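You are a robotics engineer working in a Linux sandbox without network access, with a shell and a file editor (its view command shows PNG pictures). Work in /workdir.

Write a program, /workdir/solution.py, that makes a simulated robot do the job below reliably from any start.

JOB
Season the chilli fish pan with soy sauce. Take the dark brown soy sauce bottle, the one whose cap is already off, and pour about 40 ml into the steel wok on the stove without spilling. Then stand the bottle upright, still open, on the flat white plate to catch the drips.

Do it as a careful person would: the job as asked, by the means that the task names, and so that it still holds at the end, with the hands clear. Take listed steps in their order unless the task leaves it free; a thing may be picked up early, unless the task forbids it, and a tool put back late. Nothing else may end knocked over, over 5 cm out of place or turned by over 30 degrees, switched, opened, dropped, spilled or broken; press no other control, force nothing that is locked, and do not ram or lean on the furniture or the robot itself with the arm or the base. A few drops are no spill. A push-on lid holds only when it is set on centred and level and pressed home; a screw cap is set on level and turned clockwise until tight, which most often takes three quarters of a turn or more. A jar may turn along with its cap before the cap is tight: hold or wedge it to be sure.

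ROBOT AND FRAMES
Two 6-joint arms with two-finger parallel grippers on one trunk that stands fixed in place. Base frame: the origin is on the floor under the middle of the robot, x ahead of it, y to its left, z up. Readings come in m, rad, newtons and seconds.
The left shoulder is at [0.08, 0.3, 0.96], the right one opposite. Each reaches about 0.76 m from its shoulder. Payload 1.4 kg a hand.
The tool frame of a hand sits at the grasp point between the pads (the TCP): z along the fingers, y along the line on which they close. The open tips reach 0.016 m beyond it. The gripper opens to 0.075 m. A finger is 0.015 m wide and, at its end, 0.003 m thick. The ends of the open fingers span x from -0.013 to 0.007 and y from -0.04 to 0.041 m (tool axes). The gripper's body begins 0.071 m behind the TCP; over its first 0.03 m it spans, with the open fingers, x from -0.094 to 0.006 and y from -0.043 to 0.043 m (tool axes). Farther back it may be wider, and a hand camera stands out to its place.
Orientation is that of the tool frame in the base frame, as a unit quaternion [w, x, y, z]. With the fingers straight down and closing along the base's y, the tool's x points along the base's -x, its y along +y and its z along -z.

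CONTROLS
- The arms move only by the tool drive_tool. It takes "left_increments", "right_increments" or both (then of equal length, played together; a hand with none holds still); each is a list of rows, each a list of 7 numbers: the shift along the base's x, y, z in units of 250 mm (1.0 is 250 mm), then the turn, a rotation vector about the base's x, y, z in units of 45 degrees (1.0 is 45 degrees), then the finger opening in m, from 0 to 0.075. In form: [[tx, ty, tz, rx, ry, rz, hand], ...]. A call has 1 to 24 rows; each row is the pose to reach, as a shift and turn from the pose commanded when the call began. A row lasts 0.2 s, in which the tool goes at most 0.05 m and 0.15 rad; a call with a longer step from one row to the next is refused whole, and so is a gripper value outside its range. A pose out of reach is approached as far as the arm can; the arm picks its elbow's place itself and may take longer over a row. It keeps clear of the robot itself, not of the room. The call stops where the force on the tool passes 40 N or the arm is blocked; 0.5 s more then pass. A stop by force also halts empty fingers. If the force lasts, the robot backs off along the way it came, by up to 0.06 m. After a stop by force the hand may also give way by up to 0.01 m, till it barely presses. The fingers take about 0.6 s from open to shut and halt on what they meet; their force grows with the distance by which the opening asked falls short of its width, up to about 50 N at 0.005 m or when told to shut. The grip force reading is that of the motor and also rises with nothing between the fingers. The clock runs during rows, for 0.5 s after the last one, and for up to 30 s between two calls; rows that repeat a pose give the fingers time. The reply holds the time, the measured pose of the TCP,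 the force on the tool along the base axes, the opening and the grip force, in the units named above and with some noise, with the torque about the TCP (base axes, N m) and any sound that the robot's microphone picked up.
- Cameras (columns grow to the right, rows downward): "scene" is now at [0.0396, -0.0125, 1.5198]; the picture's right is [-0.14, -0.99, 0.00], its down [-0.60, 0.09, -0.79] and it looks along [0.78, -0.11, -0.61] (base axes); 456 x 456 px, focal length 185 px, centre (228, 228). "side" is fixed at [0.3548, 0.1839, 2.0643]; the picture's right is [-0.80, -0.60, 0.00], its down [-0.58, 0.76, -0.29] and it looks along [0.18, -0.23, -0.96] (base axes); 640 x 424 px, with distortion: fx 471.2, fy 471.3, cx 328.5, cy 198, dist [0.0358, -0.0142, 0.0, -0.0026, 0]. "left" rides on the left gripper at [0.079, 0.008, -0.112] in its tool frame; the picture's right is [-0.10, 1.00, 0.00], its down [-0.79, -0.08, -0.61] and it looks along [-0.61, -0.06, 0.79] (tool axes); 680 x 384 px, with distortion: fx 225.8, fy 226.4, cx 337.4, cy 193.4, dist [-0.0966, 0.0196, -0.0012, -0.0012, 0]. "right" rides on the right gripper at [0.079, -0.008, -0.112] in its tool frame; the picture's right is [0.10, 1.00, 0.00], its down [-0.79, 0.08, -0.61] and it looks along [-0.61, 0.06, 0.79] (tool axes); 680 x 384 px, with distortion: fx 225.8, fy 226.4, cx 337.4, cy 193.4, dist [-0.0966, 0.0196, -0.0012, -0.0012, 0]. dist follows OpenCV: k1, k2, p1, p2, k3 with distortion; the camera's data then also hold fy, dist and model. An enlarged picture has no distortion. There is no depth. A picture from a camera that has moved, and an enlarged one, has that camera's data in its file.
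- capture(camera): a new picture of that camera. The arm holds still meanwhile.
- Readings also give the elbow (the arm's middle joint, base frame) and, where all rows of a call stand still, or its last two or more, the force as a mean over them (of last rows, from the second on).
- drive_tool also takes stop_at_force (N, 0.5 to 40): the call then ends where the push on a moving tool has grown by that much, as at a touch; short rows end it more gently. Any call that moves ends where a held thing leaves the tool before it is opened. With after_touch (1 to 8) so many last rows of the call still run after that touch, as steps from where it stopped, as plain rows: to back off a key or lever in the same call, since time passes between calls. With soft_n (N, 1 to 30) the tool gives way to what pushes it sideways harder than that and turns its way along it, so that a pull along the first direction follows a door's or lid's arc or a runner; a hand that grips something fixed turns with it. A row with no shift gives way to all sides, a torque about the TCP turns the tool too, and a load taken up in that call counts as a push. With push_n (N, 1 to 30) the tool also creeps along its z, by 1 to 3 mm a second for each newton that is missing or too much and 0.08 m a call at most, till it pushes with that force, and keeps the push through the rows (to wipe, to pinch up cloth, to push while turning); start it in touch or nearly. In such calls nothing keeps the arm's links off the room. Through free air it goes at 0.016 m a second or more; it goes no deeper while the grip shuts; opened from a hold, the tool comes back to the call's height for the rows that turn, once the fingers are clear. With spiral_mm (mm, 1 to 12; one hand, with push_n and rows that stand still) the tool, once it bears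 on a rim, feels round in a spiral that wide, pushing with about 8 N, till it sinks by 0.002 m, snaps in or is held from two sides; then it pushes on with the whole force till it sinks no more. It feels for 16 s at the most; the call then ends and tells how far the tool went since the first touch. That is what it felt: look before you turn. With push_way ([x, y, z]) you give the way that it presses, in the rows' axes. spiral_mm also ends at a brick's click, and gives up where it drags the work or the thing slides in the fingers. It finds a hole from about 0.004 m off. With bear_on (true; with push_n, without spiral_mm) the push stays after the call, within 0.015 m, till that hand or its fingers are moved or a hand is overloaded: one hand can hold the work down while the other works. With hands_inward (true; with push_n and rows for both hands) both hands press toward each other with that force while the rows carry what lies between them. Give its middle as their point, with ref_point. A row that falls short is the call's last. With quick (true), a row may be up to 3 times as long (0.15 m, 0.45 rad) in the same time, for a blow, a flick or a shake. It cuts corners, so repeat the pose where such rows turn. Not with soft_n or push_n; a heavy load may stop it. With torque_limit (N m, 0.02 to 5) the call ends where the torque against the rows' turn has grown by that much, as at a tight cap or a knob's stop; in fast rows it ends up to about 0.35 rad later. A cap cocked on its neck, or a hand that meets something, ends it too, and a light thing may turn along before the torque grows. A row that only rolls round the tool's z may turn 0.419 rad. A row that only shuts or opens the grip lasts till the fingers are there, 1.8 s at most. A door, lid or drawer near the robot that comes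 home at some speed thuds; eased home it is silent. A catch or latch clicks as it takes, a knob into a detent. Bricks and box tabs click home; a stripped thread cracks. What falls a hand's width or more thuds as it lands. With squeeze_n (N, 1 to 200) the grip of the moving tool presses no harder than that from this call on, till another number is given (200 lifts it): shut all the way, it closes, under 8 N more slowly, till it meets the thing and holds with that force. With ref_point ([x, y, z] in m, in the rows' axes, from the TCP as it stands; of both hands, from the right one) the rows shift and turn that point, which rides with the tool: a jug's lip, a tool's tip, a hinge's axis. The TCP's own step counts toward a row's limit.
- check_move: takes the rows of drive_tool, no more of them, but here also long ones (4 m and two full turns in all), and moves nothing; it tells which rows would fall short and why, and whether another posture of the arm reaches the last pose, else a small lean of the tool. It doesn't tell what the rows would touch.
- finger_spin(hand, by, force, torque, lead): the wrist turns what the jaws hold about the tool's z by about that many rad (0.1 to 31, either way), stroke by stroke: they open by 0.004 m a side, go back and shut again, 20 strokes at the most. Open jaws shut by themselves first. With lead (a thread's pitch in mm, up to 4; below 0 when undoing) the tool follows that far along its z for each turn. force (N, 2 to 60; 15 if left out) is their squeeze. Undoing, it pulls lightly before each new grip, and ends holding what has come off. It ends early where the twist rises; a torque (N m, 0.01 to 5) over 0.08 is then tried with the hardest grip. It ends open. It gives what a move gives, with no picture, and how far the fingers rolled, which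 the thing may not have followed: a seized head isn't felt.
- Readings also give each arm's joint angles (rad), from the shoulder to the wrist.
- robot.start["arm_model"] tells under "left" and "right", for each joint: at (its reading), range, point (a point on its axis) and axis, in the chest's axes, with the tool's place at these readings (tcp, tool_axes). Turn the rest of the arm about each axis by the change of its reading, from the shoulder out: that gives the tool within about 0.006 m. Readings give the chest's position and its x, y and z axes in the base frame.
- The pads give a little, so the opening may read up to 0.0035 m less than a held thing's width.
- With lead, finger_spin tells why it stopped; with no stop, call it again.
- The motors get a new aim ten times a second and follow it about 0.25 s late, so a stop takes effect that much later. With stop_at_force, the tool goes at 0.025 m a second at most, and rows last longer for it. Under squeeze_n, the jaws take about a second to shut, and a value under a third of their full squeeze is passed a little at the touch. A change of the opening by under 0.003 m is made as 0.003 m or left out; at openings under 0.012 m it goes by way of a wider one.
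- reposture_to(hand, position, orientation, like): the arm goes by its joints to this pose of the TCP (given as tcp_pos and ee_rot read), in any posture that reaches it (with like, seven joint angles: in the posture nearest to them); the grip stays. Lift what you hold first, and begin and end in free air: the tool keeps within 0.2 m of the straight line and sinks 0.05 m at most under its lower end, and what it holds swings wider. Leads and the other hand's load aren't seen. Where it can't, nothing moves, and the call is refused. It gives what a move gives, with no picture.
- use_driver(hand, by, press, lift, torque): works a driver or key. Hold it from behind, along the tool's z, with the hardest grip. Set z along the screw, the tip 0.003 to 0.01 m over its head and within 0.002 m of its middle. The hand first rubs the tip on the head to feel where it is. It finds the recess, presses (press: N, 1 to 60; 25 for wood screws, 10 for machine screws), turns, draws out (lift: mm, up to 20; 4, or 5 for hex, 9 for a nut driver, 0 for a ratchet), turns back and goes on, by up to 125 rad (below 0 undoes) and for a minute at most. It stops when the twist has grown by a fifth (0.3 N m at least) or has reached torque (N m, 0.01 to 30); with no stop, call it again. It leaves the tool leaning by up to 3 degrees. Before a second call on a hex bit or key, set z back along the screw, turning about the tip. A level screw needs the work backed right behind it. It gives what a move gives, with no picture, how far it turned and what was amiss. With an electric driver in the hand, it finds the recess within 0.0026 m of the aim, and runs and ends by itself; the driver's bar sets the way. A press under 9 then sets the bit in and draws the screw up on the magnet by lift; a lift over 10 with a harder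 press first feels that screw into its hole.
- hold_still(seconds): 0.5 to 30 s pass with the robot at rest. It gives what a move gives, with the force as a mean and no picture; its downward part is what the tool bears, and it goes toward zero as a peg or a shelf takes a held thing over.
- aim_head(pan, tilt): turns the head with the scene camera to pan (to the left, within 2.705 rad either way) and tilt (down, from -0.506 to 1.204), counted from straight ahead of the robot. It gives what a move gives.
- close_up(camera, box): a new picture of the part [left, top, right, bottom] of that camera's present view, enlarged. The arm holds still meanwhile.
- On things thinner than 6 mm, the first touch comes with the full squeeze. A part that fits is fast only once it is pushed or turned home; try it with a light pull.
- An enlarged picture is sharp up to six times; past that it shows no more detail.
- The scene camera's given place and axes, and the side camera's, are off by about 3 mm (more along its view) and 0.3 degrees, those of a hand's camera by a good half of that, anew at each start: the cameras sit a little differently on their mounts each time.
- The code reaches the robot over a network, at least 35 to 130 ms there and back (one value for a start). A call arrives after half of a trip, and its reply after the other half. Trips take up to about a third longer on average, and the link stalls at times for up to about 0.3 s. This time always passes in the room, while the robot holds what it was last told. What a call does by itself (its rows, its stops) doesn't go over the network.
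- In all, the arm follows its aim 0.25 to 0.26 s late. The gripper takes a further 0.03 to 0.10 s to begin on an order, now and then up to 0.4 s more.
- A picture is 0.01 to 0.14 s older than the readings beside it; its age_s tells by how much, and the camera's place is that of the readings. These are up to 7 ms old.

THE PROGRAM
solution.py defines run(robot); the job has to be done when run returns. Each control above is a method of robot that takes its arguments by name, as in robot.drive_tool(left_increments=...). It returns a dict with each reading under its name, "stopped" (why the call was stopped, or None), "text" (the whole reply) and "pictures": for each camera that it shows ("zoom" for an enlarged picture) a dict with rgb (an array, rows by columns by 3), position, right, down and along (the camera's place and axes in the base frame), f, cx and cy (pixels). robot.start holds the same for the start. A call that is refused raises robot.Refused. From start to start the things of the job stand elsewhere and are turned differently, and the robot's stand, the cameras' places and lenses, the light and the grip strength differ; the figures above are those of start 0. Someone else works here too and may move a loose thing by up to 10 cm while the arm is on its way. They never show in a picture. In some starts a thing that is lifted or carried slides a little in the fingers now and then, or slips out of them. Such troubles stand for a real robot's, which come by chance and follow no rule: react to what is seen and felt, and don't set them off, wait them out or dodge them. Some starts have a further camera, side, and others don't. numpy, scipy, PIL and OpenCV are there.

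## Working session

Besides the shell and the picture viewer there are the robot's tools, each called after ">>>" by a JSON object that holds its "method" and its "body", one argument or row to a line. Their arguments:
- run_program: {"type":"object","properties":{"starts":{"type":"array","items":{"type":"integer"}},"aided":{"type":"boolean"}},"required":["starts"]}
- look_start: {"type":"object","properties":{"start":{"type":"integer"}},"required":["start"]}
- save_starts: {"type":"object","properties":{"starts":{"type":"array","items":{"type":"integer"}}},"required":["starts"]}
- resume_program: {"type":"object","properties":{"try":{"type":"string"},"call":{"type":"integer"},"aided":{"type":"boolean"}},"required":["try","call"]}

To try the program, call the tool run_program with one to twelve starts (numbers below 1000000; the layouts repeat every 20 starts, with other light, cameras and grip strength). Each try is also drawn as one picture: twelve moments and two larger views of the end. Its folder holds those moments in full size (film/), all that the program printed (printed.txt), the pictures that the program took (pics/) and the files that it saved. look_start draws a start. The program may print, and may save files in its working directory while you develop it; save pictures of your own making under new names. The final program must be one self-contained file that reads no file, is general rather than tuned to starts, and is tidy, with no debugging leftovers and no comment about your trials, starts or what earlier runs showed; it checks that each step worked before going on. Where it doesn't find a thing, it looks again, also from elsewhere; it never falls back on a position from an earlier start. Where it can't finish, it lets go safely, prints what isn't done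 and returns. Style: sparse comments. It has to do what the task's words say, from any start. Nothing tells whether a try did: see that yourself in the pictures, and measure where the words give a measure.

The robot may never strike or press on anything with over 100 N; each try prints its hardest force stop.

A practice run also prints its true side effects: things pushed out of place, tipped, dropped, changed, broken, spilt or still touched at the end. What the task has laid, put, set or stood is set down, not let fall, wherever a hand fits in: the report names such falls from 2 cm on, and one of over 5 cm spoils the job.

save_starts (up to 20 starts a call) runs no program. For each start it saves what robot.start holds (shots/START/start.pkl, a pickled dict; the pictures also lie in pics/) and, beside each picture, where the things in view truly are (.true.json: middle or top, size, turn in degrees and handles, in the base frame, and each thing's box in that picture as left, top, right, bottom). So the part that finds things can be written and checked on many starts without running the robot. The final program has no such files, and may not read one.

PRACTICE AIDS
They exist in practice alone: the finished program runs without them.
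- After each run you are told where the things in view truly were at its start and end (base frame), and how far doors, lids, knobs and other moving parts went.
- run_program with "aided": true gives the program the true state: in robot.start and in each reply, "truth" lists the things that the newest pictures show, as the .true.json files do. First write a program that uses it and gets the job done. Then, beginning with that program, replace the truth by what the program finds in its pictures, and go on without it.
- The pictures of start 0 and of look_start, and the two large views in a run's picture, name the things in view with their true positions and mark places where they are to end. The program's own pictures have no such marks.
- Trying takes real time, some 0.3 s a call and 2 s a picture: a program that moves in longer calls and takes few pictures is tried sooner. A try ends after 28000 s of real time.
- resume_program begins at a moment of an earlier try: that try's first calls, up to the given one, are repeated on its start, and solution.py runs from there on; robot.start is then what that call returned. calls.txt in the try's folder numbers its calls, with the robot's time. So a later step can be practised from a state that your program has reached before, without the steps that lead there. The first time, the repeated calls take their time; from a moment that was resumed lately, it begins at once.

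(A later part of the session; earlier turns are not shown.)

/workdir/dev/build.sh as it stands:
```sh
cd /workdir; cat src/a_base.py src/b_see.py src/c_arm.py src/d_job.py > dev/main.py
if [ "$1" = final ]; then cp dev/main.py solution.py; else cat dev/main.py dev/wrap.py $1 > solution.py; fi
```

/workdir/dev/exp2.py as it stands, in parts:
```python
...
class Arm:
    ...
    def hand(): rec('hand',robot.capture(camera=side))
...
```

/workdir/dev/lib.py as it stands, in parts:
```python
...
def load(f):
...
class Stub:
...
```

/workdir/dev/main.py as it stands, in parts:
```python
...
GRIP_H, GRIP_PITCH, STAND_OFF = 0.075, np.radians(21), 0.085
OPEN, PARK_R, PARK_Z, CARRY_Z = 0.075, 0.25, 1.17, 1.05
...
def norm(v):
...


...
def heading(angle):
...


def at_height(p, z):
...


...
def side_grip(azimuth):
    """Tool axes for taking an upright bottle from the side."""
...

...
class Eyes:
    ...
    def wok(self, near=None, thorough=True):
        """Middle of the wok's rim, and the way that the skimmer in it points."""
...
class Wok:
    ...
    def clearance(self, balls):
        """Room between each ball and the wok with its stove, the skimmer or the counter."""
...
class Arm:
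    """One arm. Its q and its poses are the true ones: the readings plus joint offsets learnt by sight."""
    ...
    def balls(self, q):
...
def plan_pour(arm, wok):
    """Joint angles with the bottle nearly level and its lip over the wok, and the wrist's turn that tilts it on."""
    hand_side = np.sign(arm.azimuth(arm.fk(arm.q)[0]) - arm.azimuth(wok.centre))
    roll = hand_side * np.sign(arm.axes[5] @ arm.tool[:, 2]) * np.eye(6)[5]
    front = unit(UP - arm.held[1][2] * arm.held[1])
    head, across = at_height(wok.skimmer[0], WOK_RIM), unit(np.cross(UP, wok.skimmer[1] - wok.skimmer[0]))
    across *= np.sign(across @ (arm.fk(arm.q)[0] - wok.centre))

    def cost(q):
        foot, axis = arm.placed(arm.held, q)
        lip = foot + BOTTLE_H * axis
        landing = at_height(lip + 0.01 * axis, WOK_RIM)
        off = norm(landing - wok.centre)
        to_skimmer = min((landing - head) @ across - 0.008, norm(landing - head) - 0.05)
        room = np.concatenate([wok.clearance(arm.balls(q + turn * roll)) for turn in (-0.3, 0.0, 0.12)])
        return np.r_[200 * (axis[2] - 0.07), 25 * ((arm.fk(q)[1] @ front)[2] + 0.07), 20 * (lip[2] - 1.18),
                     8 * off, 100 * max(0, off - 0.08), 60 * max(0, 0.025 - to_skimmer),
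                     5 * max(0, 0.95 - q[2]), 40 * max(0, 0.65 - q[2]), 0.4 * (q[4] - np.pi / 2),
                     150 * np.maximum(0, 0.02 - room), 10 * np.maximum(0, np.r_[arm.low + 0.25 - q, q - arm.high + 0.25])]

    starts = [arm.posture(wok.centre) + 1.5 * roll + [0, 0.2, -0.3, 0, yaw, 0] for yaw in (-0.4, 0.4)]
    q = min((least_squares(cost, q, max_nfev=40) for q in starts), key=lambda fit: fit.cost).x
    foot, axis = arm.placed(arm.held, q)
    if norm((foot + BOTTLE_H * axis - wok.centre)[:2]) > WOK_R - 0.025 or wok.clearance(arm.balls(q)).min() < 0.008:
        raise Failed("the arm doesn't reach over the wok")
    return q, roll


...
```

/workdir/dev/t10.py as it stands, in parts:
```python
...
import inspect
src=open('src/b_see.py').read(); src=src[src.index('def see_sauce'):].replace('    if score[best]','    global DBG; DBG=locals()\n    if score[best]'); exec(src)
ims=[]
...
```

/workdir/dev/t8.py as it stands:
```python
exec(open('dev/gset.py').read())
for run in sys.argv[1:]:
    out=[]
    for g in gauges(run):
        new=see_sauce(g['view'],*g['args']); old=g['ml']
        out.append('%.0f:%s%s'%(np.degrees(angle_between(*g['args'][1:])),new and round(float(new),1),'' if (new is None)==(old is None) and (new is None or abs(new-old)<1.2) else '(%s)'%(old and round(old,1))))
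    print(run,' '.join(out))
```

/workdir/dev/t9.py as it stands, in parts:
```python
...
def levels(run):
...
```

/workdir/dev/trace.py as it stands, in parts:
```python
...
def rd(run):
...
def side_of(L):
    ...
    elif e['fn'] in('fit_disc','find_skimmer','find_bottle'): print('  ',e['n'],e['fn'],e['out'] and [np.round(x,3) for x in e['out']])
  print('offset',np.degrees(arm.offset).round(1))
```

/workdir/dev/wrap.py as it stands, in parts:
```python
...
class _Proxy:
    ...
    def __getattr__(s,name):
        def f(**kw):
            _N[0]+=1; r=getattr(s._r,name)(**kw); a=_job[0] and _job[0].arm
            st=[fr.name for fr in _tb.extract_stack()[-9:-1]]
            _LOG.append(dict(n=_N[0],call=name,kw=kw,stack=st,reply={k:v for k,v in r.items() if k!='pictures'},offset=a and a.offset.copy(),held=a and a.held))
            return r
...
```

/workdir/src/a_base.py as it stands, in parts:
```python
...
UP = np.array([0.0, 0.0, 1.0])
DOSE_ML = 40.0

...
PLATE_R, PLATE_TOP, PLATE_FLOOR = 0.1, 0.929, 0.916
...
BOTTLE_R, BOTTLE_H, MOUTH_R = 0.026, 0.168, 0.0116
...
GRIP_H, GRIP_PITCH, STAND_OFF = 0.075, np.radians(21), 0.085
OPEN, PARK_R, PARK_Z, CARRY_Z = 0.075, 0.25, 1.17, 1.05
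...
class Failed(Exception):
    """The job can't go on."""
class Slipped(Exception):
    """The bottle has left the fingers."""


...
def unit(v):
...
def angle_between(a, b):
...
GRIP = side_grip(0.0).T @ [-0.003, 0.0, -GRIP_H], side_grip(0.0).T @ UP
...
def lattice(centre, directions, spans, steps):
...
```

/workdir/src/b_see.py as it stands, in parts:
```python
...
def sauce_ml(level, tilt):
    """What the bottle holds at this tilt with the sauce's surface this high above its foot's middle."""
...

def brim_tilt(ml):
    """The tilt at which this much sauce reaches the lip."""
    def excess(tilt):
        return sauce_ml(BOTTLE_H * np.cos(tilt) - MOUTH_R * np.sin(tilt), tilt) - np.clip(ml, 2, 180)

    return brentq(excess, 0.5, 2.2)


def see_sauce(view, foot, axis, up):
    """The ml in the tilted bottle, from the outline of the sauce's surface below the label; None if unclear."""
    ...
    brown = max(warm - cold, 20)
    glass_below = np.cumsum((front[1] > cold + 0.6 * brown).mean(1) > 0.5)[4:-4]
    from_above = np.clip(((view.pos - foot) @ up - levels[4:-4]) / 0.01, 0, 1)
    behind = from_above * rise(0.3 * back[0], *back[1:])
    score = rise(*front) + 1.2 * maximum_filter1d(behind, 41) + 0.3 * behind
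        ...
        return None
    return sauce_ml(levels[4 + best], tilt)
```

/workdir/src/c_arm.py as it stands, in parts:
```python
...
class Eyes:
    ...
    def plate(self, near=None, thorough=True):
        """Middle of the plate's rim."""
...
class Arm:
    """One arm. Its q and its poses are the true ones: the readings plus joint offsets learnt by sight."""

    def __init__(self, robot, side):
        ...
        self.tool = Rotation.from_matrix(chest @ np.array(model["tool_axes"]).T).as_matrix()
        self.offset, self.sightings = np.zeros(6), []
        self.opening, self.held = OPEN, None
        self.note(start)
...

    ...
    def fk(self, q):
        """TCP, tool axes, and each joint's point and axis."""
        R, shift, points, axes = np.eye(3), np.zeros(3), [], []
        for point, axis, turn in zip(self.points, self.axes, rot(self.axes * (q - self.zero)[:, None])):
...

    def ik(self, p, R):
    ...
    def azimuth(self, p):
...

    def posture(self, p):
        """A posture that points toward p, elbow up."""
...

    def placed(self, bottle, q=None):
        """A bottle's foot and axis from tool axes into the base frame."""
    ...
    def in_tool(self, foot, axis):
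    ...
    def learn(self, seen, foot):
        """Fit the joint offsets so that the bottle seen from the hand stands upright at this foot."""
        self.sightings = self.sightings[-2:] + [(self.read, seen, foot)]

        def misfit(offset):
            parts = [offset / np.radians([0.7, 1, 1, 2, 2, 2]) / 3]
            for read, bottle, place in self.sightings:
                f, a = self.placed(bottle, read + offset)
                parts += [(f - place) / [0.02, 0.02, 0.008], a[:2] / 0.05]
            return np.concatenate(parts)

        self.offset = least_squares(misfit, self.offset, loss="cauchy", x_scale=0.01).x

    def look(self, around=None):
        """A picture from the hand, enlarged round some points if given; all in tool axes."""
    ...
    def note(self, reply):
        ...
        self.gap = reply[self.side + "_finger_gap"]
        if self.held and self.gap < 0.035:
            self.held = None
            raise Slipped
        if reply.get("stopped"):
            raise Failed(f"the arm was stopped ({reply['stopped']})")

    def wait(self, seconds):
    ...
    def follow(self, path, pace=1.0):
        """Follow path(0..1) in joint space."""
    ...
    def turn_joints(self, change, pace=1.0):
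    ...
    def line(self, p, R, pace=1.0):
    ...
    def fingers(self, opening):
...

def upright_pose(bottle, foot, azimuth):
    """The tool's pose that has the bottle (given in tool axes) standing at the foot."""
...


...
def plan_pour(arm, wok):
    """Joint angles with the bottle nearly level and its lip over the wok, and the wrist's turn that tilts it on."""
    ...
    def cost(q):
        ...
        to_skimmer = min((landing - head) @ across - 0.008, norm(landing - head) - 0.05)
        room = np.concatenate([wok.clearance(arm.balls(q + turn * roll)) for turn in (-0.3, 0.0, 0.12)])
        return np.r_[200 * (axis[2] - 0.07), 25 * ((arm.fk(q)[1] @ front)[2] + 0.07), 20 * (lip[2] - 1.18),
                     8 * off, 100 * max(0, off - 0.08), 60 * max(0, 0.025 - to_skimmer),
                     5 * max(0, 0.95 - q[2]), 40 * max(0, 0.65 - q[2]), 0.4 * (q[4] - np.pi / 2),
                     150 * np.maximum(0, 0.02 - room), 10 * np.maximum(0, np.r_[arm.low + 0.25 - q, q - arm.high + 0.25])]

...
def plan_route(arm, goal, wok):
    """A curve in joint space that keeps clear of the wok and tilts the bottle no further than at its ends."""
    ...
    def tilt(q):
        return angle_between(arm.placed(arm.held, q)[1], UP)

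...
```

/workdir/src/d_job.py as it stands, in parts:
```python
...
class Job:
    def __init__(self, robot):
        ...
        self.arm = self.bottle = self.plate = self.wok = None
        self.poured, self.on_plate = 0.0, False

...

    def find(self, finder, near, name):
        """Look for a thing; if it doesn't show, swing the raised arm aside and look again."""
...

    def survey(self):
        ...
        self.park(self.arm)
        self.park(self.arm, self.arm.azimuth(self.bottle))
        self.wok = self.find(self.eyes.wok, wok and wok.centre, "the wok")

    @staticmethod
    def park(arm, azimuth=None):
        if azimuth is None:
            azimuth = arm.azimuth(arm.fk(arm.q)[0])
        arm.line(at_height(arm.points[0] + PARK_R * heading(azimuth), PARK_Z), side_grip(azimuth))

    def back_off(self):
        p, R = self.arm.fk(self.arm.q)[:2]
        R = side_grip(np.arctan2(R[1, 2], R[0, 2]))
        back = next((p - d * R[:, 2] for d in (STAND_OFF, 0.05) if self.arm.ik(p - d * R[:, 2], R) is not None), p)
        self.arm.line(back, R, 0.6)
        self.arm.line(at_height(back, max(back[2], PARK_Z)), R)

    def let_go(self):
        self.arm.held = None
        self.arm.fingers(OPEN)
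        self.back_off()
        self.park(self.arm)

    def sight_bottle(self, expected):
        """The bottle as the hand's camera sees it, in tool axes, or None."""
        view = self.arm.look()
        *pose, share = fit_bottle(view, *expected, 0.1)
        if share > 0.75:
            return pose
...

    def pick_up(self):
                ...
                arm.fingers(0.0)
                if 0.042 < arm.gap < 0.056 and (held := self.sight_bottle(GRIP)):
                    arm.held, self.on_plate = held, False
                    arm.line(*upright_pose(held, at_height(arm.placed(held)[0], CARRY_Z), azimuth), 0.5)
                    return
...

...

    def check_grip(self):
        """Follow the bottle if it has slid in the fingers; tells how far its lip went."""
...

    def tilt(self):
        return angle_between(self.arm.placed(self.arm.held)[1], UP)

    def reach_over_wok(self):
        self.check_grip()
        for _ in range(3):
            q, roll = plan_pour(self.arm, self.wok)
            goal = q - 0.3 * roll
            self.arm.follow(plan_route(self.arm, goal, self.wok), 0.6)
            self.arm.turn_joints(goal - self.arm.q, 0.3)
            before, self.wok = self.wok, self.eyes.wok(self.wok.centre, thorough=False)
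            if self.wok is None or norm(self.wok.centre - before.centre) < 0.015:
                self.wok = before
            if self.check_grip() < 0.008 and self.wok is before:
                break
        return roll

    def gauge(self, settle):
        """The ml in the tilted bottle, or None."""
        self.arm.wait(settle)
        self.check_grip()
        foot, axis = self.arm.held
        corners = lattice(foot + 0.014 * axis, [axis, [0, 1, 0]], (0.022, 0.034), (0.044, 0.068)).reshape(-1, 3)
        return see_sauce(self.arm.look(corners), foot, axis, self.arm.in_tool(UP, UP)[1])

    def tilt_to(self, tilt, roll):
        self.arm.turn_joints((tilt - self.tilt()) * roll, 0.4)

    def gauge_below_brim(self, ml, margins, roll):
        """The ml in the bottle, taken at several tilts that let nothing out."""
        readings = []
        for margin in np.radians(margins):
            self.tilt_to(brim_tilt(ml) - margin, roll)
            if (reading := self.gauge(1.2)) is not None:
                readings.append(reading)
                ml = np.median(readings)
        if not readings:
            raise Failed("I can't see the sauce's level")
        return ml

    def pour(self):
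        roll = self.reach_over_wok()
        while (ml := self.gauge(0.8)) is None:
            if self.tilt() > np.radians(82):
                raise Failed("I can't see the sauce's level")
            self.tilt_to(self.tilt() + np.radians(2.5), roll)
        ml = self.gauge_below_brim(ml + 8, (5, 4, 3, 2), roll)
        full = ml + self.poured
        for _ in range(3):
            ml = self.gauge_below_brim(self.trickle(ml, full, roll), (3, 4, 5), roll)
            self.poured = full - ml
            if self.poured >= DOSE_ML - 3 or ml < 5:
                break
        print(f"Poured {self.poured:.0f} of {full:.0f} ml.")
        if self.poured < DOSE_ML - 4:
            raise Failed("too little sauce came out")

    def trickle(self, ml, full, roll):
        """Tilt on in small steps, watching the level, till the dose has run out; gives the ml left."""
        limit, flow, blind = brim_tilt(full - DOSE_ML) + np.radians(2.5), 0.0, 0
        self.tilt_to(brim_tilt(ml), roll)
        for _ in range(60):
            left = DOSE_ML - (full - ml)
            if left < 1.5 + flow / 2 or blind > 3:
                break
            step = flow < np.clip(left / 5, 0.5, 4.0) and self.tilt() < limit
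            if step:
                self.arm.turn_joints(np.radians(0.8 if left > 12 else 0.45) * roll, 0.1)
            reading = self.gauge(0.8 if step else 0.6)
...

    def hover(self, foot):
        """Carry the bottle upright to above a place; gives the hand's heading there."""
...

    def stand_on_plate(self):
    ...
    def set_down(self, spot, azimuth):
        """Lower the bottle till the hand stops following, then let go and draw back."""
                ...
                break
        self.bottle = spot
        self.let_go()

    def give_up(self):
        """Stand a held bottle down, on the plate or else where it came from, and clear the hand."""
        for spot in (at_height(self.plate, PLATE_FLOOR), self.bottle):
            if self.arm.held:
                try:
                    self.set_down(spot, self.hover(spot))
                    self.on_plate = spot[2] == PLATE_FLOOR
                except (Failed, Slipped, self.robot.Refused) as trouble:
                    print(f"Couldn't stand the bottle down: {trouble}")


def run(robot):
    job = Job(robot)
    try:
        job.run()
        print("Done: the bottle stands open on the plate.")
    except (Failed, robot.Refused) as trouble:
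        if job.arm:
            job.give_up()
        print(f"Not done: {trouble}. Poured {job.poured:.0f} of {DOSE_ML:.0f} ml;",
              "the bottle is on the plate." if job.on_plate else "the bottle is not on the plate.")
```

```bash
cd /workdir && cat dev/t5.py; cat > dev/t15.py <<'E'
exec(open('dev/trace.py').read().split("if __name__")[0])
for run in sys.argv[1:]:
    st,L=rd(run); side=side_of(L); arm=Arm(Stub(st),side); wok=None; k=0
    for e in L:
        if e.get('fn')=='fit_disc' and e['out'][0][2]>1 and e['out'][1]>0.4: c=e['out'][0]
        if e.get('fn')=='find_skimmer' and (wok is None or k==0): wok=Wok(c,e['out'][0])
        if e.get('fn')=='plan_pour': plan,roll=e['out']; print('plan',np.degrees(plan).round(),[round(wok.clearance(arm.balls(plan+t*roll)).min()*1000) for t in(-0.3,0,0.12)])
        if 'call' not in e: continue
        r=e['reply']
        if e['offset'] is not None: arm.offset=e['offset'][:6]
        if side+'_joint angles' in r: arm.read=np.array(r[side+'_joint angles'])[arm.used]
        arm.held=e['held']
        if arm.held and e['call']=='drive_tool' and k<9 and ('pour' in e['stack'] or 'reach_over_wok' in e['stack']):
            k+=1; B=arm.balls(arm.q); c_=wok.clearance(B); i=c_.argmin(); print(run,e['n'],i,len(B),B[i].round(3),'r %.3f'%norm((B[i,:3]-wok.centre)[:2]),round(c_[i]*1000),np.degrees(arm.q-plan).round(1))
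E
python dev/t15.py 008_start12 008_start0
```

```text
exec(open('dev/lib.py').read())
for s in range(20):
    st=pickle.load(open(f'shots/{s}/start.pkl','rb')); T=truth(s)
    w=at_height(T['steel kadai']['centre'],WOK_RIM); p=at_height(T['serving plate']['centre'],PLATE_FLOOR); b=at_height(T['soy sauce bottle']['centre'],COUNTER)
    wok=Wok(w,np.radians(T['steel skimmer']['yaw']))
    arms=[Arm(Stub(st),x) for x in ('left','right')]
    arm=min(arms,key=lambda arm:max(norm((x-arm.points[0])[:2])-k for x,k in ((b,0),(p,0),(w,.15))))
    t=time.time(); az=best_azimuth(arm,GRIP,b,wok); P,R=upright_pose(GRIP,b,az)
    ok=[arm.ik(x,R) is not None for x in (P,P-STAND_OFF*R[:,2],at_height(P-STAND_OFF*R[:,2],PARK_Z),P-0.13*R[:,2])]
    arm.held=GRIP; arm.read=arm.ik(*upright_pose(GRIP,at_height(b,CARRY_Z),az))
    try: q,roll=plan_pour(arm,wok)
    except Failed as e: print(s,e); continue
    f,a=arm.placed(GRIP,q); lip=f+BOTTLE_H*a; d=lip-w
    path=plan_route(arm,q-0.3*roll,wok); c1=min(wok.clearance(arm.balls(path(t))).min() for t in np.linspace(0,1,40))
    arm.read=q-0.1*roll; az2=best_azimuth(arm,GRIP,p,wok); q2=arm.ik(*upright_pose(GRIP,at_height(p,CARRY_Z),az2))
    path=plan_route(arm,q2,wok); c2=min(wok.clearance(arm.balls(path(t))).min() for t in np.linspace(0,1,40))
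    c3=wok.clearance(arm.balls(arm.ik(*upright_pose(GRIP,p,az2)))+[0,0,.03,0]).min()
    front=unit(UP-GRIP[1][2]*GRIP[1])
    print(s,arm.side,'%d%d%d%d'%tuple(ok),'turn %.1f %.1f'%(az-arm.azimuth(b),az2-arm.azimuth(p)),q.round(2),'r %.3f dir %d z %.3f beta %.1f'%(norm(d[:2]),(np.degrees(np.arctan2(d[1],d[0]))-T['steel skimmer']['yaw']+180)%360-180,lip[2],-np.degrees((arm.fk(q)[1]@front)[2])),'cl %.3f %.3f %.3f'%(c1,c2,c3),'%.1fs'%(time.time()-t))
print([round(np.degrees(brim_tilt(m)),1) for m in (0,20,60,90,130,170,200,230)])
plan [-11.  -6. 109.  -7.  83.  88.] [20, 20, 20]
008_start12 24 22 34 [ 0.377 -0.299  1.277  0.042] r 0.201 47 [ 11.2   1.8 -14.   10.7   9.6 -33. ]
008_start12 25 12 34 [ 0.552 -0.346  1.153  0.003] r 0.159 19 [  1.1   1.1  -3.1   4.3   3.5 -16.8]
008_start12 26 12 34 [ 0.549 -0.343  1.15   0.003] r 0.159 16 [  0.3   0.2  -0.1   0.8   0.5 -16.7]
008_start12 32 22 34 [ 0.37  -0.359  1.219  0.042] r 0.153 18 [  0.3   0.1   0.3  -0.    0.5 -14.4]
008_start12 36 22 34 [ 0.37  -0.358  1.219  0.042] r 0.154 17 [ 0.4  0.1  0.3 -0.   0.8 -9.4]
008_start12 40 22 34 [ 0.37  -0.358  1.219  0.042] r 0.154 17 [ 0.4  0.1  0.3 -0.   1.3 -6.9]
008_start12 44 22 34 [ 0.37  -0.358  1.219  0.042] r 0.154 17 [ 0.4  0.1  0.3 -0.   1.3 -5.3]
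008_start12 48 22 34 [ 0.37  -0.358  1.219  0.042] r 0.154 17 [ 0.4  0.1  0.3 -0.3  1.3 -4.5]
008_start12 52 22 34 [ 0.37  -0.358  1.219  0.042] r 0.154 17 [ 0.4  0.1  0.3 -0.3  1.3 -2.1]
plan [ 31.  49.  37.   6. 112. -87.] [13, 30, 28]
008_start0 24 30 34 [0.705 0.107 1.18  0.028] r 0.212 22 [-2.3 -5.3  3.5  3.8 -5.7 22.8]
008_start0 25 30 34 [0.718 0.092 1.174 0.028] r 0.196 15 [-1.1  1.2 -4.   4.1 -4.3 17.3]
008_start0 26 30 34 [0.717 0.089 1.148 0.028] r 0.194 -11 [-0.1  2.4 -1.1  1.3 -0.4 17.1]
008_start0 32 30 34 [0.717 0.09  1.158 0.028] r 0.194 -1 [-0.   1.7 -0.4  0.7 -0.2 14.5]
008_start0 36 30 34 [0.717 0.091 1.168 0.028] r 0.196 9 [-0.   1.4 -0.7  0.7 -0.3 12.1]
008_start0 40 8 34 [0.617 0.047 1.148 0.003] r 0.188 14 [-0.   1.3 -1.1  0.8 -0.3 10.6]
008_start0 44 8 34 [0.617 0.05  1.153 0.003] r 0.190 19 [-0.   1.3 -1.7  1.1 -0.3  8.4]
008_start0 48 8 34 [0.617 0.05  1.152 0.003] r 0.190 18 [-0.   1.3 -1.5  1.  -0.3  7.9]
008_start0 52 8 34 [0.617 0.051 1.151 0.003] r 0.191 17 [-0.   1.4 -1.3  1.  -0.3  6.5]
```

```bash
cd /workdir && python - <<'E'
def sub(path,*pairs):
    s=open(path).read()
    for a,b in pairs:
        assert s.count(a)==1,(path,a,s.count(a))
        s=s.replace(a,b)
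    open(path,'w').write(s)
sub('src/a_base.py',
 ('DOSE_ML = 40.0','DOSE_ML, ENOUGH_ML = 40.0, 36.0'),
 ('"""The bottle has left the fingers."""','"""The bottle has slid too far in the fingers, or out of them."""'))
sub('src/c_arm.py',
 ('the readings plus joint offsets learnt by sight','the readings plus offsets learnt by sight'),
 ('self.offset, self.sightings = np.zeros(6), []\n        self.opening, self.held = OPEN, None',
  'self.offset, self.shift, self.sightings = np.zeros(6), np.zeros(3), []\n        self.opening, self.held, self.least_gap = OPEN, None, 0.0'),
 ('R, shift, points, axes = np.eye(3), np.zeros(3), [], []','R, shift, points, axes = np.eye(3), self.shift, [], []'),
 ('''        """Fit the joint offsets so that the bottle seen from the hand stands upright at this foot."""
        self.sightings = self.sightings[-2:] + [(self.read, seen, foot)]

        def misfit(offset):
            parts = [offset / np.radians([0.7, 1, 1, 2, 2, 2]) / 3]
            for read, bottle, place in self.sightings:
                f, a = self.placed(bottle, read + offset)
                parts += [(f - place) / [0.02, 0.02, 0.008], a[:2] / 0.05]
            return np.concatenate(parts)

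        self.offset = least_squares(misfit, self.offset, loss="cauchy", x_scale=0.01).x
''','''        """Fit the offsets so that the bottle seen from the hand stands upright at this foot."""
        self.sightings = self.sightings[-2:] + [(self.read, seen, foot)]

        def misfit(x):
            parts = [x[:6] / np.radians([1.5, 0.9, 3, 6, 3, 9]), x[6:] / 0.03]
            for read, bottle, place in self.sightings:
                f, a = self.placed(bottle, read + x[:6])
                parts += [(f - self.shift + x[6:] - place) / [0.012, 0.012, 0.008], a[:2] / 0.05]
            return np.concatenate(parts)

        x = least_squares(misfit, np.r_[self.offset, self.shift], loss="cauchy", x_scale=0.01).x
        self.offset, self.shift = x[:6], x[6:]
'''),
 ('''        if self.held and self.gap < 0.035:
            self.held = None
            raise Slipped
        if reply.get("stopped"):
            raise Failed(f"the arm was stopped ({reply['stopped']})")
''','''        stopped = reply.get("stopped") or ""
        if self.held and (self.gap < self.least_gap or "left the tool" in stopped):
            # The gap tells how far up the shoulder or neck the fingers now are.
            height = np.interp(self.gap, [0.023, 0.029, 0.038, 0.047, 0.048], [0.155, 0.133, 0.118, 0.103, GRIP_H])
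            foot, axis = self.held
            self.held = (foot - (height + foot @ axis) * axis, axis) if self.gap > 0.015 else None
            self.least_gap = self.gap - 0.004
            raise Slipped
        if stopped:
            raise Failed(f"the arm was stopped ({stopped})")

    def take(self, bottle):
        self.held, self.least_gap = bottle, self.gap - 0.003
'''),
 ('''        room = np.concatenate([wok.clearance(arm.balls(q + turn * roll)) for turn in (-0.3, 0.0, 0.12)])
''','''        room = np.concatenate([wok.clearance(arm.balls(q + turn * roll)) - margin
                               for turn, margin in ((-0.3, 0.032), (0.0, 0.025), (0.12, 0.025))])
'''),
 ('150 * np.maximum(0, 0.02 - room)','150 * np.minimum(0, room)'))
s=open('src/d_job.py').read()
def between(a,b,new):
    global s
    i=s.index(a); j=s.index(b,i) if b else len(s); s=s[:i]+new+s[j:]
between('        self.poured, self.on_plate = 0.0, False','    def find(','''        self.full, self.poured, self.on_plate = None, 0.0, False

    def run(self):
        self.survey()
        for _ in range(8):
            try:
                self.pick_up()
                if self.poured < ENOUGH_ML:
                    self.pour()
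                self.stand_on_plate()
            except Slipped:
                print("The bottle slid in the fingers; taking it anew.")
                self.put_back()
            self.bottle = self.find(self.eyes.bottle, self.bottle, "the bottle standing")
            self.plate = self.find(self.eyes.plate, self.plate, "the plate")
            self.on_plate = norm((self.bottle - self.plate)[:2]) < 0.045
            if self.on_plate and self.poured >= ENOUGH_ML:
                return
        raise Failed("the bottle doesn't stay in the fingers")

''')
s=s.replace('''                    arm.held, self.on_plate = held, False
''','''                    arm.take(held)
                    self.on_plate = False
''').replace("if 0.042 < arm.gap < 0.056 and","if 0.045 < arm.gap < 0.056 and")
between('    def check_grip(','    def tilt(','''    def check_grip(self, for_pouring=False):
        """Follow the bottle if it has slid in the fingers; tells how far it went."""
        old, moved = self.arm.held, 0.0
        if new := self.sight_bottle(old):
            # The pads fix the bottle between them, so only a slide in their plane is taken over.
            foot, axis = (np.array([n[0], o[1], n[2]]) for n, o in zip(new, old))
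            moved = max(norm(foot - old[0] + height * (axis - old[1])) for height in (0, BOTTLE_H))
            if moved > 0.002:
                self.arm.held = foot, unit(axis)
        foot, axis = self.arm.held
        if for_pouring and (-foot @ axis > GRIP_H + 0.018 or angle_between(axis, GRIP[1]) > 0.25):
            raise Slipped
        return moved

''')
between('    def reach_over_wok(','    def tilt_to(','''    def reach_over_wok(self):
        """Bring the lip over the wok, with the bottle not yet tilted enough to pour; gives the turn that tilts it."""
        arm = self.arm
        self.check_grip(for_pouring=True)
        for _ in range(3):
            q, roll = plan_pour(arm, self.wok)
            goal = q - 0.3 * roll
            arm.follow(plan_route(arm, goal, self.wok), 0.6)
            if norm(arm.fk(goal)[0] - arm.fk(arm.q)[0]) > 0.008:
                arm.turn_joints(goal - arm.q, 0.3)
            seen = self.eyes.wok(self.wok.centre, thorough=False)
            wok_moved = seen is not None and norm(seen.centre - self.wok.centre) > 0.015
            if wok_moved:
                self.wok = seen
            if self.check_grip(for_pouring=True) < 0.008 and not wok_moved:
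                break
        return roll

    def gauge(self, settle):
        """The ml in the tilted bottle, or None."""
        self.arm.wait(settle)
        self.check_grip(for_pouring=True)
        foot, axis = self.arm.held
        corners = lattice(foot + 0.014 * axis, [axis, [0, 1, 0]], (0.022, 0.034), (0.044, 0.068)).reshape(-1, 3)
        return see_sauce(self.arm.look(corners), foot, axis, self.arm.in_tool(UP, UP)[1])

''')
between('    def gauge_below_brim(','    def hover(','''    def gauge_below_brim(self, ml, margins, roll):
        """The ml in the bottle, taken at several tilts that let nothing out; the guess given counts as one reading."""
        readings = [ml]
        for margin in np.radians(margins):
            self.tilt_to(brim_tilt(np.median(readings)) - margin, roll)
            if (reading := self.gauge(1.2)) is not None:
                readings.append(reading)
        return np.median(readings)

    def pour(self):
        roll = self.reach_over_wok()
        while (ml := self.gauge(0.8)) is None:
            if self.tilt() > np.radians(78.5):
                raise Failed("I can't see the sauce's level")
            self.tilt_to(self.tilt() + np.radians(2.5), roll)
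        ml = self.gauge_below_brim(ml + 4, (6, 4.5, 3, 2), roll)
        self.full = self.full or ml
        self.poured = self.full - ml
        for _ in range(3):
            if self.poured >= ENOUGH_ML + 0.5 or ml < 5:
                break
            try:
                ml = self.trickle(ml, roll)
            finally:
                self.arm.turn_joints(-0.06 * roll, 0.4)
            ml = self.gauge_below_brim(ml, (3, 4, 5, 4), roll)
            self.poured = self.full - ml
        print(f"Poured {self.poured:.0f} of {self.full:.0f} ml.")
        if self.poured < ENOUGH_ML:
            raise Failed("too little sauce came out")

    def trickle(self, ml, roll):
        """Tilt on in small steps, watching the level, till the dose has run out; gives the ml left."""
        limit, flow, lags = brim_tilt(self.full - DOSE_ML) + np.radians(3), 0.0, [np.radians(1.5)]
        self.tilt_to(brim_tilt(ml), roll)
        for _ in range(50):
            left = DOSE_ML - self.poured
            if left < 2.5 + flow / 2:
                break
            step = flow < np.clip(left / 5, 1.0, 4.0) and self.tilt() < limit
            if step:
                self.arm.turn_joints(np.radians(np.clip(left / 20, 0.3, 0.8)) * roll, 0.1)
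            reading = self.gauge(0.8 if step else 0.6)
            if reading is not None and -10 < ml - reading < 20:
                lags.append(self.tilt() - brim_tilt(reading))
            else:
                reading = min(ml, brim_ml(self.tilt() - np.median(lags[-5:])))
            flow, ml = max(ml - reading, 0.0), reading
            self.poured = self.full - ml
        return ml

''')
between('        self.bottle = spot\n',None,'''        self.bottle = spot
        self.let_go()

    def put_back(self, on_plate=False):
        """Stand the bottle, however it hangs, where it came from or on the plate, and clear the hand."""
        arm = self.arm
        while arm.held:
            try:
                spot, (p, R) = self.bottle, arm.fk(arm.q)[:2]
                if norm((p - spot)[:2]) < 0.03 and p[2] < PARK_Z:
                    return self.set_down(spot, np.arctan2(R[1, 2], R[0, 2]))
                self.plate = self.find(self.eyes.plate, self.plate, "the plate")
                if on_plate or self.poured >= ENOUGH_ML or norm((self.plate - spot)[:2]) < PLATE_R + 0.04:
                    return self.stand_on_plate()
                return self.set_down(spot, self.hover(spot))
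            except Slipped:
                pass
        self.let_go()

    def give_up(self):
        """Leave the bottle standing and the hand clear."""
        if self.arm and self.arm.held:
            try:
                self.put_back()
            except (Failed, self.robot.Refused) as trouble:
                print(f"Trouble in standing the bottle down: {trouble}.")


def run(robot):
    job = Job(robot)
    try:
        job.run()
        print("Done: the bottle stands open on the plate.")
    except (Failed, robot.Refused) as trouble:
        job.give_up()
        print(f"Not done: {trouble}. Poured {job.poured:.0f} of {DOSE_ML:.0f} ml;",
              "the bottle is on the plate." if job.on_plate else "the bottle is not on the plate.")
''')
open('src/d_job.py','w').write(s)
sub('src/b_see.py',('''def brim_tilt(ml):
    """The tilt at which this much sauce reaches the lip."""
    def excess(tilt):
        return sauce_ml(BOTTLE_H * np.cos(tilt) - MOUTH_R * np.sin(tilt), tilt) - np.clip(ml, 2, 180)

    return brentq(excess, 0.5, 2.2)
''','''def brim_ml(tilt):
    """What the bottle holds at this tilt with the sauce at its lip."""
    return sauce_ml(BOTTLE_H * np.cos(tilt) - MOUTH_R * np.sin(tilt), tilt)


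def brim_tilt(ml):
    return brentq(lambda tilt: brim_ml(tilt) - np.clip(ml, 2, 180), 0.5, 2.2)
'''))
E
sed -i 's/offset=a and a.offset.copy()/offset=a and np.r_[a.offset,a.shift]/' dev/wrap.py
sed -i "s/if e\['offset'\] is not None: arm.offset=e\['offset'\]$/if e['offset'] is not None: arm.offset=e['offset'][:6]; arm.shift=np.r_[e['offset'][6:],0,0,0][:3]/; s/print('offset',np.degrees(arm.offset).round(1))/print('offset',np.degrees(arm.offset).round(1),(arm.shift*1000).round())/" dev/trace.py
sed -n '/def set_down/,/def put_back/p' src/d_job.py
```

```text
    def set_down(self, spot, azimuth):
        """Lower the bottle till the hand stops following, then let go and draw back."""
        arm, stalls = self.arm, 0
        self.check_grip()
        arm.line(*upright_pose(arm.held, spot + 0.015 * UP, azimuth), 0.3)
        for _ in range(20):
            height = arm.placed(arm.held)[0][2]
            arm.line(*upright_pose(arm.held, at_height(spot, height - 0.003), azimuth))
            lower = arm.placed(arm.held)[0][2]
            stalls = stalls + 1 if height - lower < 0.001 else 0
            if stalls >= (2 if lower < spot[2] + 0.01 else 5) or lower < spot[2] - 0.02:
                break
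        self.bottle = spot
        self.let_go()

    def put_back(self, on_plate=False):
```

```bash
cd /workdir && python - <<'E'
s=open('src/d_job.py').read()
def between(a,b,new):
    global s
    i=s.index(a); j=s.index(b,i) if b else len(s); s=s[:i]+new+s[j:]
def sub(a,b):
    global s
    assert s.count(a)==1,(a,s.count(a)); s=s.replace(a,b)
between('        while (ml := self.gauge(0.8)) is None:','        self.full = self.full or ml','''        before, ml = None, self.gauge(0.8)
        while self.tilt() < np.radians(79) and (None in (before, ml) or abs(ml - before) > 10):
            self.tilt_to(self.tilt() + np.radians(2.5), roll)
            before, ml = ml, self.gauge(0.8)
        if ml is None:
            raise Failed("I can't see the sauce's level")
        ml = self.gauge_below_brim(ml, (5, 4, 3, 2), roll)
''')
between('    def set_down(','def run(robot)','''    def set_down(self, spot, azimuth):
        """Lower the bottle till the hand stops following, then let go and draw back."""
        arm, stalls = self.arm, 0
        self.check_grip()
        if arm.placed(arm.held)[0][2] > spot[2] + 0.015:
            arm.line(*upright_pose(arm.held, spot + 0.015 * UP, azimuth), 0.3)
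        for _ in range(30):
            height = arm.placed(arm.held)[0][2]
            arm.line(*upright_pose(arm.held, at_height(spot, height - 0.003), azimuth))
            lower = arm.placed(arm.held)[0][2]
            stalls = stalls + 1 if height - lower < 0.001 else 0
            if stalls >= (3 if lower < spot[2] + 0.01 else 5) or lower < spot[2] - 0.02:
                break
        self.bottle, self.on_plate = spot, norm((spot - self.plate)[:2]) < 0.045
        self.let_go()

    def put_back(self, plate_will_do=True):
        """Stand the bottle, however it hangs, where it came from or on the plate, and clear the hand."""
        arm = self.arm
        while arm.held:
            try:
                foot = arm.placed(arm.held)[0]
                if norm((foot - self.bottle)[:2]) < 0.03:
                    self.set_down(at_height(foot, self.bottle[2]), arm.heading())
                elif plate_will_do and (self.poured >= ENOUGH_ML or self.plate_covers(self.bottle)):
                    self.stand_on_plate()
                else:
                    self.set_down(self.bottle, self.hover(self.bottle))
            except Slipped:
                continue
        if arm.opening < OPEN:
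            self.let_go()

    def plate_covers(self, spot):
        self.plate = self.find(self.eyes.plate, self.plate, "the plate")
        return norm((self.plate - spot)[:2]) < PLATE_R + 0.04

    def give_up(self):
        """Leave the bottle standing and the hand clear."""
        for plate_will_do in (True, False) if self.arm else ():
            try:
                return self.put_back(plate_will_do)
            except (Failed, self.robot.Refused) as trouble:
                print(f"Trouble in standing the bottle down: {trouble}.")


''')
between('    def back_off(','    def sight_bottle(','''    def back_off(self):
        """Draw the open fingers back from the bottle, and raise them."""
        p, R = self.arm.fk(self.arm.q)[0], side_grip(self.arm.heading())
        back = next((p - d * R[:, 2] for d in (STAND_OFF, 0.05) if self.arm.ik(p - d * R[:, 2], R) is not None), p)
        self.arm.line(back, R, 0.6)
        self.arm.line(at_height(back, max(back[2], PARK_Z)), R)

    def let_go(self):
        arm = self.arm
        arm.held = None
        arm.fingers(OPEN)
        if arm.placed(GRIP)[1][2] > 0.9:
            self.back_off()
            self.park(arm)
        else:
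            arm.follow(plan_route(arm, arm.ik(*park_pose(arm, arm.azimuth(self.bottle))), self.wok), 0.6)

''')
between('    @staticmethod\n    def park(','    def back_off(','''    @staticmethod
    def park(arm):
        arm.line(*park_pose(arm, arm.azimuth(arm.fk(arm.q)[0])))

''')
sub('        self.park(self.arm, self.arm.azimuth(self.bottle))','        self.arm.line(*park_pose(self.arm, self.arm.azimuth(self.bottle)))')
open('src/d_job.py','w').write(s)
s=open('src/c_arm.py').read()
sub('''    def posture(self, p):''','''    def heading(self):
        x, y, _ = self.fk(self.q)[1][:, 2]
        return np.arctan2(y, x)

    def posture(self, p):''')
sub('''def upright_pose(''','''def park_pose(arm, azimuth):
    return at_height(arm.points[0] + PARK_R * heading(azimuth), PARK_Z), side_grip(azimuth)


def upright_pose(''')
sub("angle_between(arm.placed(arm.held, q)[1], UP)","angle_between(arm.placed(arm.held or GRIP, q)[1], UP)")
open('src/c_arm.py','w').write(s)
s=open('src/b_see.py').read()
sub('''    return sauce_ml(levels[4 + best], tilt)''','''    brighter_above = np.median(front[0][best + 4:]) > np.median(front[0][:best + 4]) + 0.1
    return sauce_ml(levels[best + 4], tilt) if brighter_above else None''')
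open('src/b_see.py','w').write(s)
E
sh dev/build.sh; python dev/t8.py $(ls runs | grep -E '00[5-8]_') | tr ' ' '\n' | grep -E 'start|None' | tr '\n' ' '; echo; python dev/t5.py
```

```text
005_start1 70:None 72:None 75:115.9(None) 77:115.8(None) 79:116.4(None) 82:117.4(None) 79:104.8(None) 005_start7 70:92.2(None) 72:90.3(None) 006_start1 70:None 72:None 007_start10 70:None 72:None 75:122.0(None) 007_start14 71:None 007_start3 71:None 73:None 75:124.2(None) 007_start7 008_start0 70:None 73:None 008_start11 89:53.0(None) 90:48.0(None) 91:40.2(None) 92:35.1(None) 86:34.3(None) 008_start12 70:103.3(None) 008_start13 008_start2 008_start4 70:None 008_start5 70:None 77:None 78:None 79:None 80:None 008_start6 70:None 73:None 008_start8 70:None 72:None 008_start9 70:None 
0 left 1111 turn 0.0 0.0 [ 0.55  0.82  0.64  0.13  2.01 -1.49] r 0.120 dir -78 z 1.223 beta -0.0 cl 0.024 0.024 0.020 1.0s
1 left 1111 turn 0.0 0.0 [ 0.52  0.64  0.87  0.15  1.9  -1.5 ] r 0.082 dir -75 z 1.231 beta 3.7 cl 0.030 0.045 0.020 1.0s
2 left 1111 turn 0.0 0.0 [ 0.65  0.81  0.64  0.15  1.97 -1.5 ] r 0.108 dir -80 z 1.224 beta 0.6 cl 0.024 0.039 0.020 1.0s
3 left 1111 turn 0.0 0.0 [ 0.53  0.64  0.87  0.15  1.94 -1.5 ] r 0.082 dir -74 z 1.231 beta 3.7 cl 0.030 0.023 0.020 1.0s
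4 left 1111 turn 0.0 0.0 [ 0.52  0.64  0.87  0.15  1.87 -1.5 ] r 0.082 dir -75 z 1.231 beta 3.7 cl 0.030 0.045 0.020 0.9s
5 left 1111 turn 0.0 0.0 [ 0.52  0.64  0.87  0.15  1.88 -1.5 ] r 0.082 dir -75 z 1.231 beta 3.7 cl 0.030 0.040 0.020 1.0s
6 right 1111 turn 0.0 -0.2 [-0.28 -0.22  1.94 -0.06  1.42  1.52] r 0.083 dir -101 z 1.223 beta 4.0 cl 0.031 0.028 0.020 0.8s
7 right 1111 turn 0.0 -0.2 [-0.17 -0.14  1.88 -0.08  1.45  1.52] r 0.083 dir -99 z 1.223 beta 4.0 cl 0.032 0.038 0.020 0.7s
8 left 1111 turn 0.0 0.0 [ 0.6   0.76  0.69  0.2   1.98 -1.49] r 0.090 dir -78 z 1.229 beta 2.7 cl 0.028 0.044 0.020 0.9s
9 left 1111 turn 0.0 0.0 [ 0.43  0.62  0.92  0.13  2.16 -1.47] r 0.089 dir -107 z 1.223 beta 3.9 cl 0.031 0.038 0.020 0.9s
10 left 1111 turn 0.0 0.0 [ 0.52  0.64  0.87  0.15  1.89 -1.5 ] r 0.082 dir -75 z 1.231 beta 3.7 cl 0.030 0.045 0.020 0.9s
11 left 1111 turn 0.0 0.0 [ 0.53  0.64  0.87  0.15  1.95 -1.49] r 0.082 dir -74 z 1.231 beta 3.7 cl 0.030 0.045 0.020 0.9s
12 right 1111 turn 0.0 -0.2 [-0.17 -0.14  1.88 -0.08  1.45  1.52] r 0.083 dir -99 z 1.223 beta 4.0 cl 0.032 0.038 0.020 0.8s
13 left 1111 turn 0.0 0.0 [ 0.57  0.76  0.68  0.2   1.86 -1.5 ] r 0.089 dir -78 z 1.229 beta 2.7 cl 0.028 0.024 0.020 0.9s
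14 left 1111 turn 0.0 0.0 [ 0.53  0.64  0.87  0.15  1.94 -1.5 ] r 0.082 dir -74 z 1.231 beta 3.7 cl 0.030 0.045 0.020 0.8s
15 left 1111 turn 0.0 0.0 [ 0.52  0.64  0.87  0.15  1.91 -1.5 ] r 0.082 dir -75 z 1.231 beta 3.7 cl 0.030 0.023 0.020 0.9s
16 right 1111 turn 0.0 -0.2 [-0.08 -0.04  1.79 -0.09  1.48  1.52] r 0.083 dir -98 z 1.223 beta 4.0 cl 0.032 0.038 0.020 0.8s
17 right 1111 turn 0.0 -0.4 [-0.24  0.03  1.72 -0.09  1.43  1.52] r 0.083 dir -100 z 1.223 beta 4.0 cl 0.031 0.024 0.020 0.8s
18 left 1111 turn 0.0 0.0 [ 0.53  0.64  0.87  0.15  1.95 -1.49] r 0.082 dir -75 z 1.231 beta 3.7 cl 0.030 0.045 0.020 1.0s
19 left 1111 turn 0.0 0.0 [ 0.6   0.76  0.69  0.2   1.98 -1.49] r 0.090 dir -77 z 1.229 beta 2.7 cl 0.028 0.044 0.020 0.9s
[np.float64(95.9), np.float64(92.0), np.float64(87.4), np.float64(84.5), np.float64(80.5), np.float64(75.2), np.float64(72.8), np.float64(72.8)]
```

```bash
cd /workdir && python - <<'E'
exec(open('dev/lib.py').read())
st=pickle.load(open('shots/0/start.pkl','rb')); arm=Arm(Stub(st),'left')
print(np.degrees([arm.low,arm.high]).round())
for q3 in (0,0.1,0.2,0.3,0.4,0.5,0.65,0.8):
    P=arm.fk(np.array([0,0.8,q3,0,1.57,0]))[2]; print(q3,norm(P[3]-P[1]).round(4))
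print(P.round(3),arm.fk(np.array([0,0.8,q3,0,1.57,0]))[0])
E
for l in 0.55 0.45; do sed "s/0.65 - q\[2\]/$l - q[2]/" dev/main.py > /tmp/m.py; sed "s#exec(open('dev/lib.py').read())#exec(open('dev/lib.py').read()); exec(open('/tmp/m.py').read())#; s/in range(20)/in (0,2,8)/" dev/t5.py > /tmp/t.py; python /tmp/t.py | head -3; done; grep -il "reach" runs/008_start0/calls.txt; python - <<'E'
import pickle
L=pickle.load(open('/workdir/runs/008_start0/log.pkl','rb'))['log']
print([e['reply']['text'] for e in L if e.get('n')==25 and 'call' in e][0][:900])
E
```

```text
[[-148.  -88.    2.  -88.    2. -118.]
 [ 173.  118.  175.   88.  178.  118.]]
0 0.5126
0.1 0.5151
0.2 0.5162
0.3 0.5161
0.4 0.5147
0.5 0.512
0.65 0.5055
0.8 0.4962
[[0.06  0.3   0.919]
 [0.08  0.3   0.96 ]
 [0.27  0.3   1.144]
 [0.516 0.3   1.197]
 [0.591 0.3   1.234]
 [0.625 0.3   1.194]] [0.7551 0.2999 1.1458]
0 left 1111 turn 0.0 0.0 [ 0.56  0.87  0.55  0.18  1.97 -1.5 ] r 0.114 dir -74 z 1.224 beta 0.1 cl 0.024 0.024 0.020 1.0s
2 left 1111 turn 0.0 0.0 [ 0.64  0.86  0.55  0.21  1.94 -1.5 ] r 0.104 dir -80 z 1.225 beta 1.0 cl 0.025 0.039 0.020 0.9s
8 left 1111 turn 0.0 0.0 [ 0.6   0.76  0.69  0.2   1.98 -1.49] r 0.090 dir -78 z 1.229 beta 2.7 cl 0.028 0.044 0.020 1.0s
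0 left 1111 turn 0.0 0.0 [ 0.56  0.9   0.49  0.22  1.96 -1.5 ] r 0.112 dir -75 z 1.224 beta 0.3 cl 0.024 0.024 0.020 1.0s
2 left 1111 turn 0.0 0.0 [ 0.64  0.86  0.55  0.21  1.94 -1.5 ] r 0.103 dir -80 z 1.225 beta 1.0 cl 0.025 0.039 0.020 1.0s
8 left 1111 turn 0.0 0.0 [ 0.6   0.76  0.69  0.2   1.98 -1.49] r 0.090 dir -78 z 1.229 beta 2.7 cl 0.028 0.044 0.020 1.0s
clock: 27.1
left_tcp_pos: [0.6772, 0.0328, 1.235]
left_ee_rot: [0.639, 0.467, 0.516, 0.328]
left_ft_force: [-7.4, 4.8, -6.5]
left_wrist_torque: [-0.16, -0.08, -0.05]
left_finger_gap: 0.0486
left_grasp_force: 49.7
left_joint angles: [0.534, 0.824, 0.0, 0.567, 0.147, 1.843, -1.218]
left_elbow: [0.2439, 0.1909, 1.1389]
right_tcp_pos: [0.3976, -0.2976, 0.8839]
right_ee_rot: [0.001, -0.005, 1.0, 0.003]
right_ft_force: [-0.2, 0.3, -0.2]
right_wrist_torque: [-0.01, -0.03, 0.04]
right_finger_gap: 0.075
right_grasp_force: 0.0
right_joint angles: [0.005, 0.468, 0.0, 1.628, 1.042, 1.566, -0.003]
right_elbow: [0.1991, -0.2989, 1.196]
left joints allow a turn about the tool's z of: [0.698, -0.524]
chest position: [0.0001, 0.0, 0.9602]
chest axes: [[1.0, 0.0, 0.0], [0.0, 1.0, 0.0], [0.0, 0.0, 1.0]]
head pan, tilt: [-0.145, 0.658]
```

```bash
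cd /workdir && sed -i 's/40 \* max(0, 0.65 - q\[2\])/40 * max(0, 0.61 - q[2])/; s/> WOK_R - 0.025 or/> WOK_R - 0.018 or/' src/c_arm.py && sh dev/build.sh && python -m pyflakes dev/main.py 2>&1 | head
```

```text
python3.13: No module named pyflakes
```

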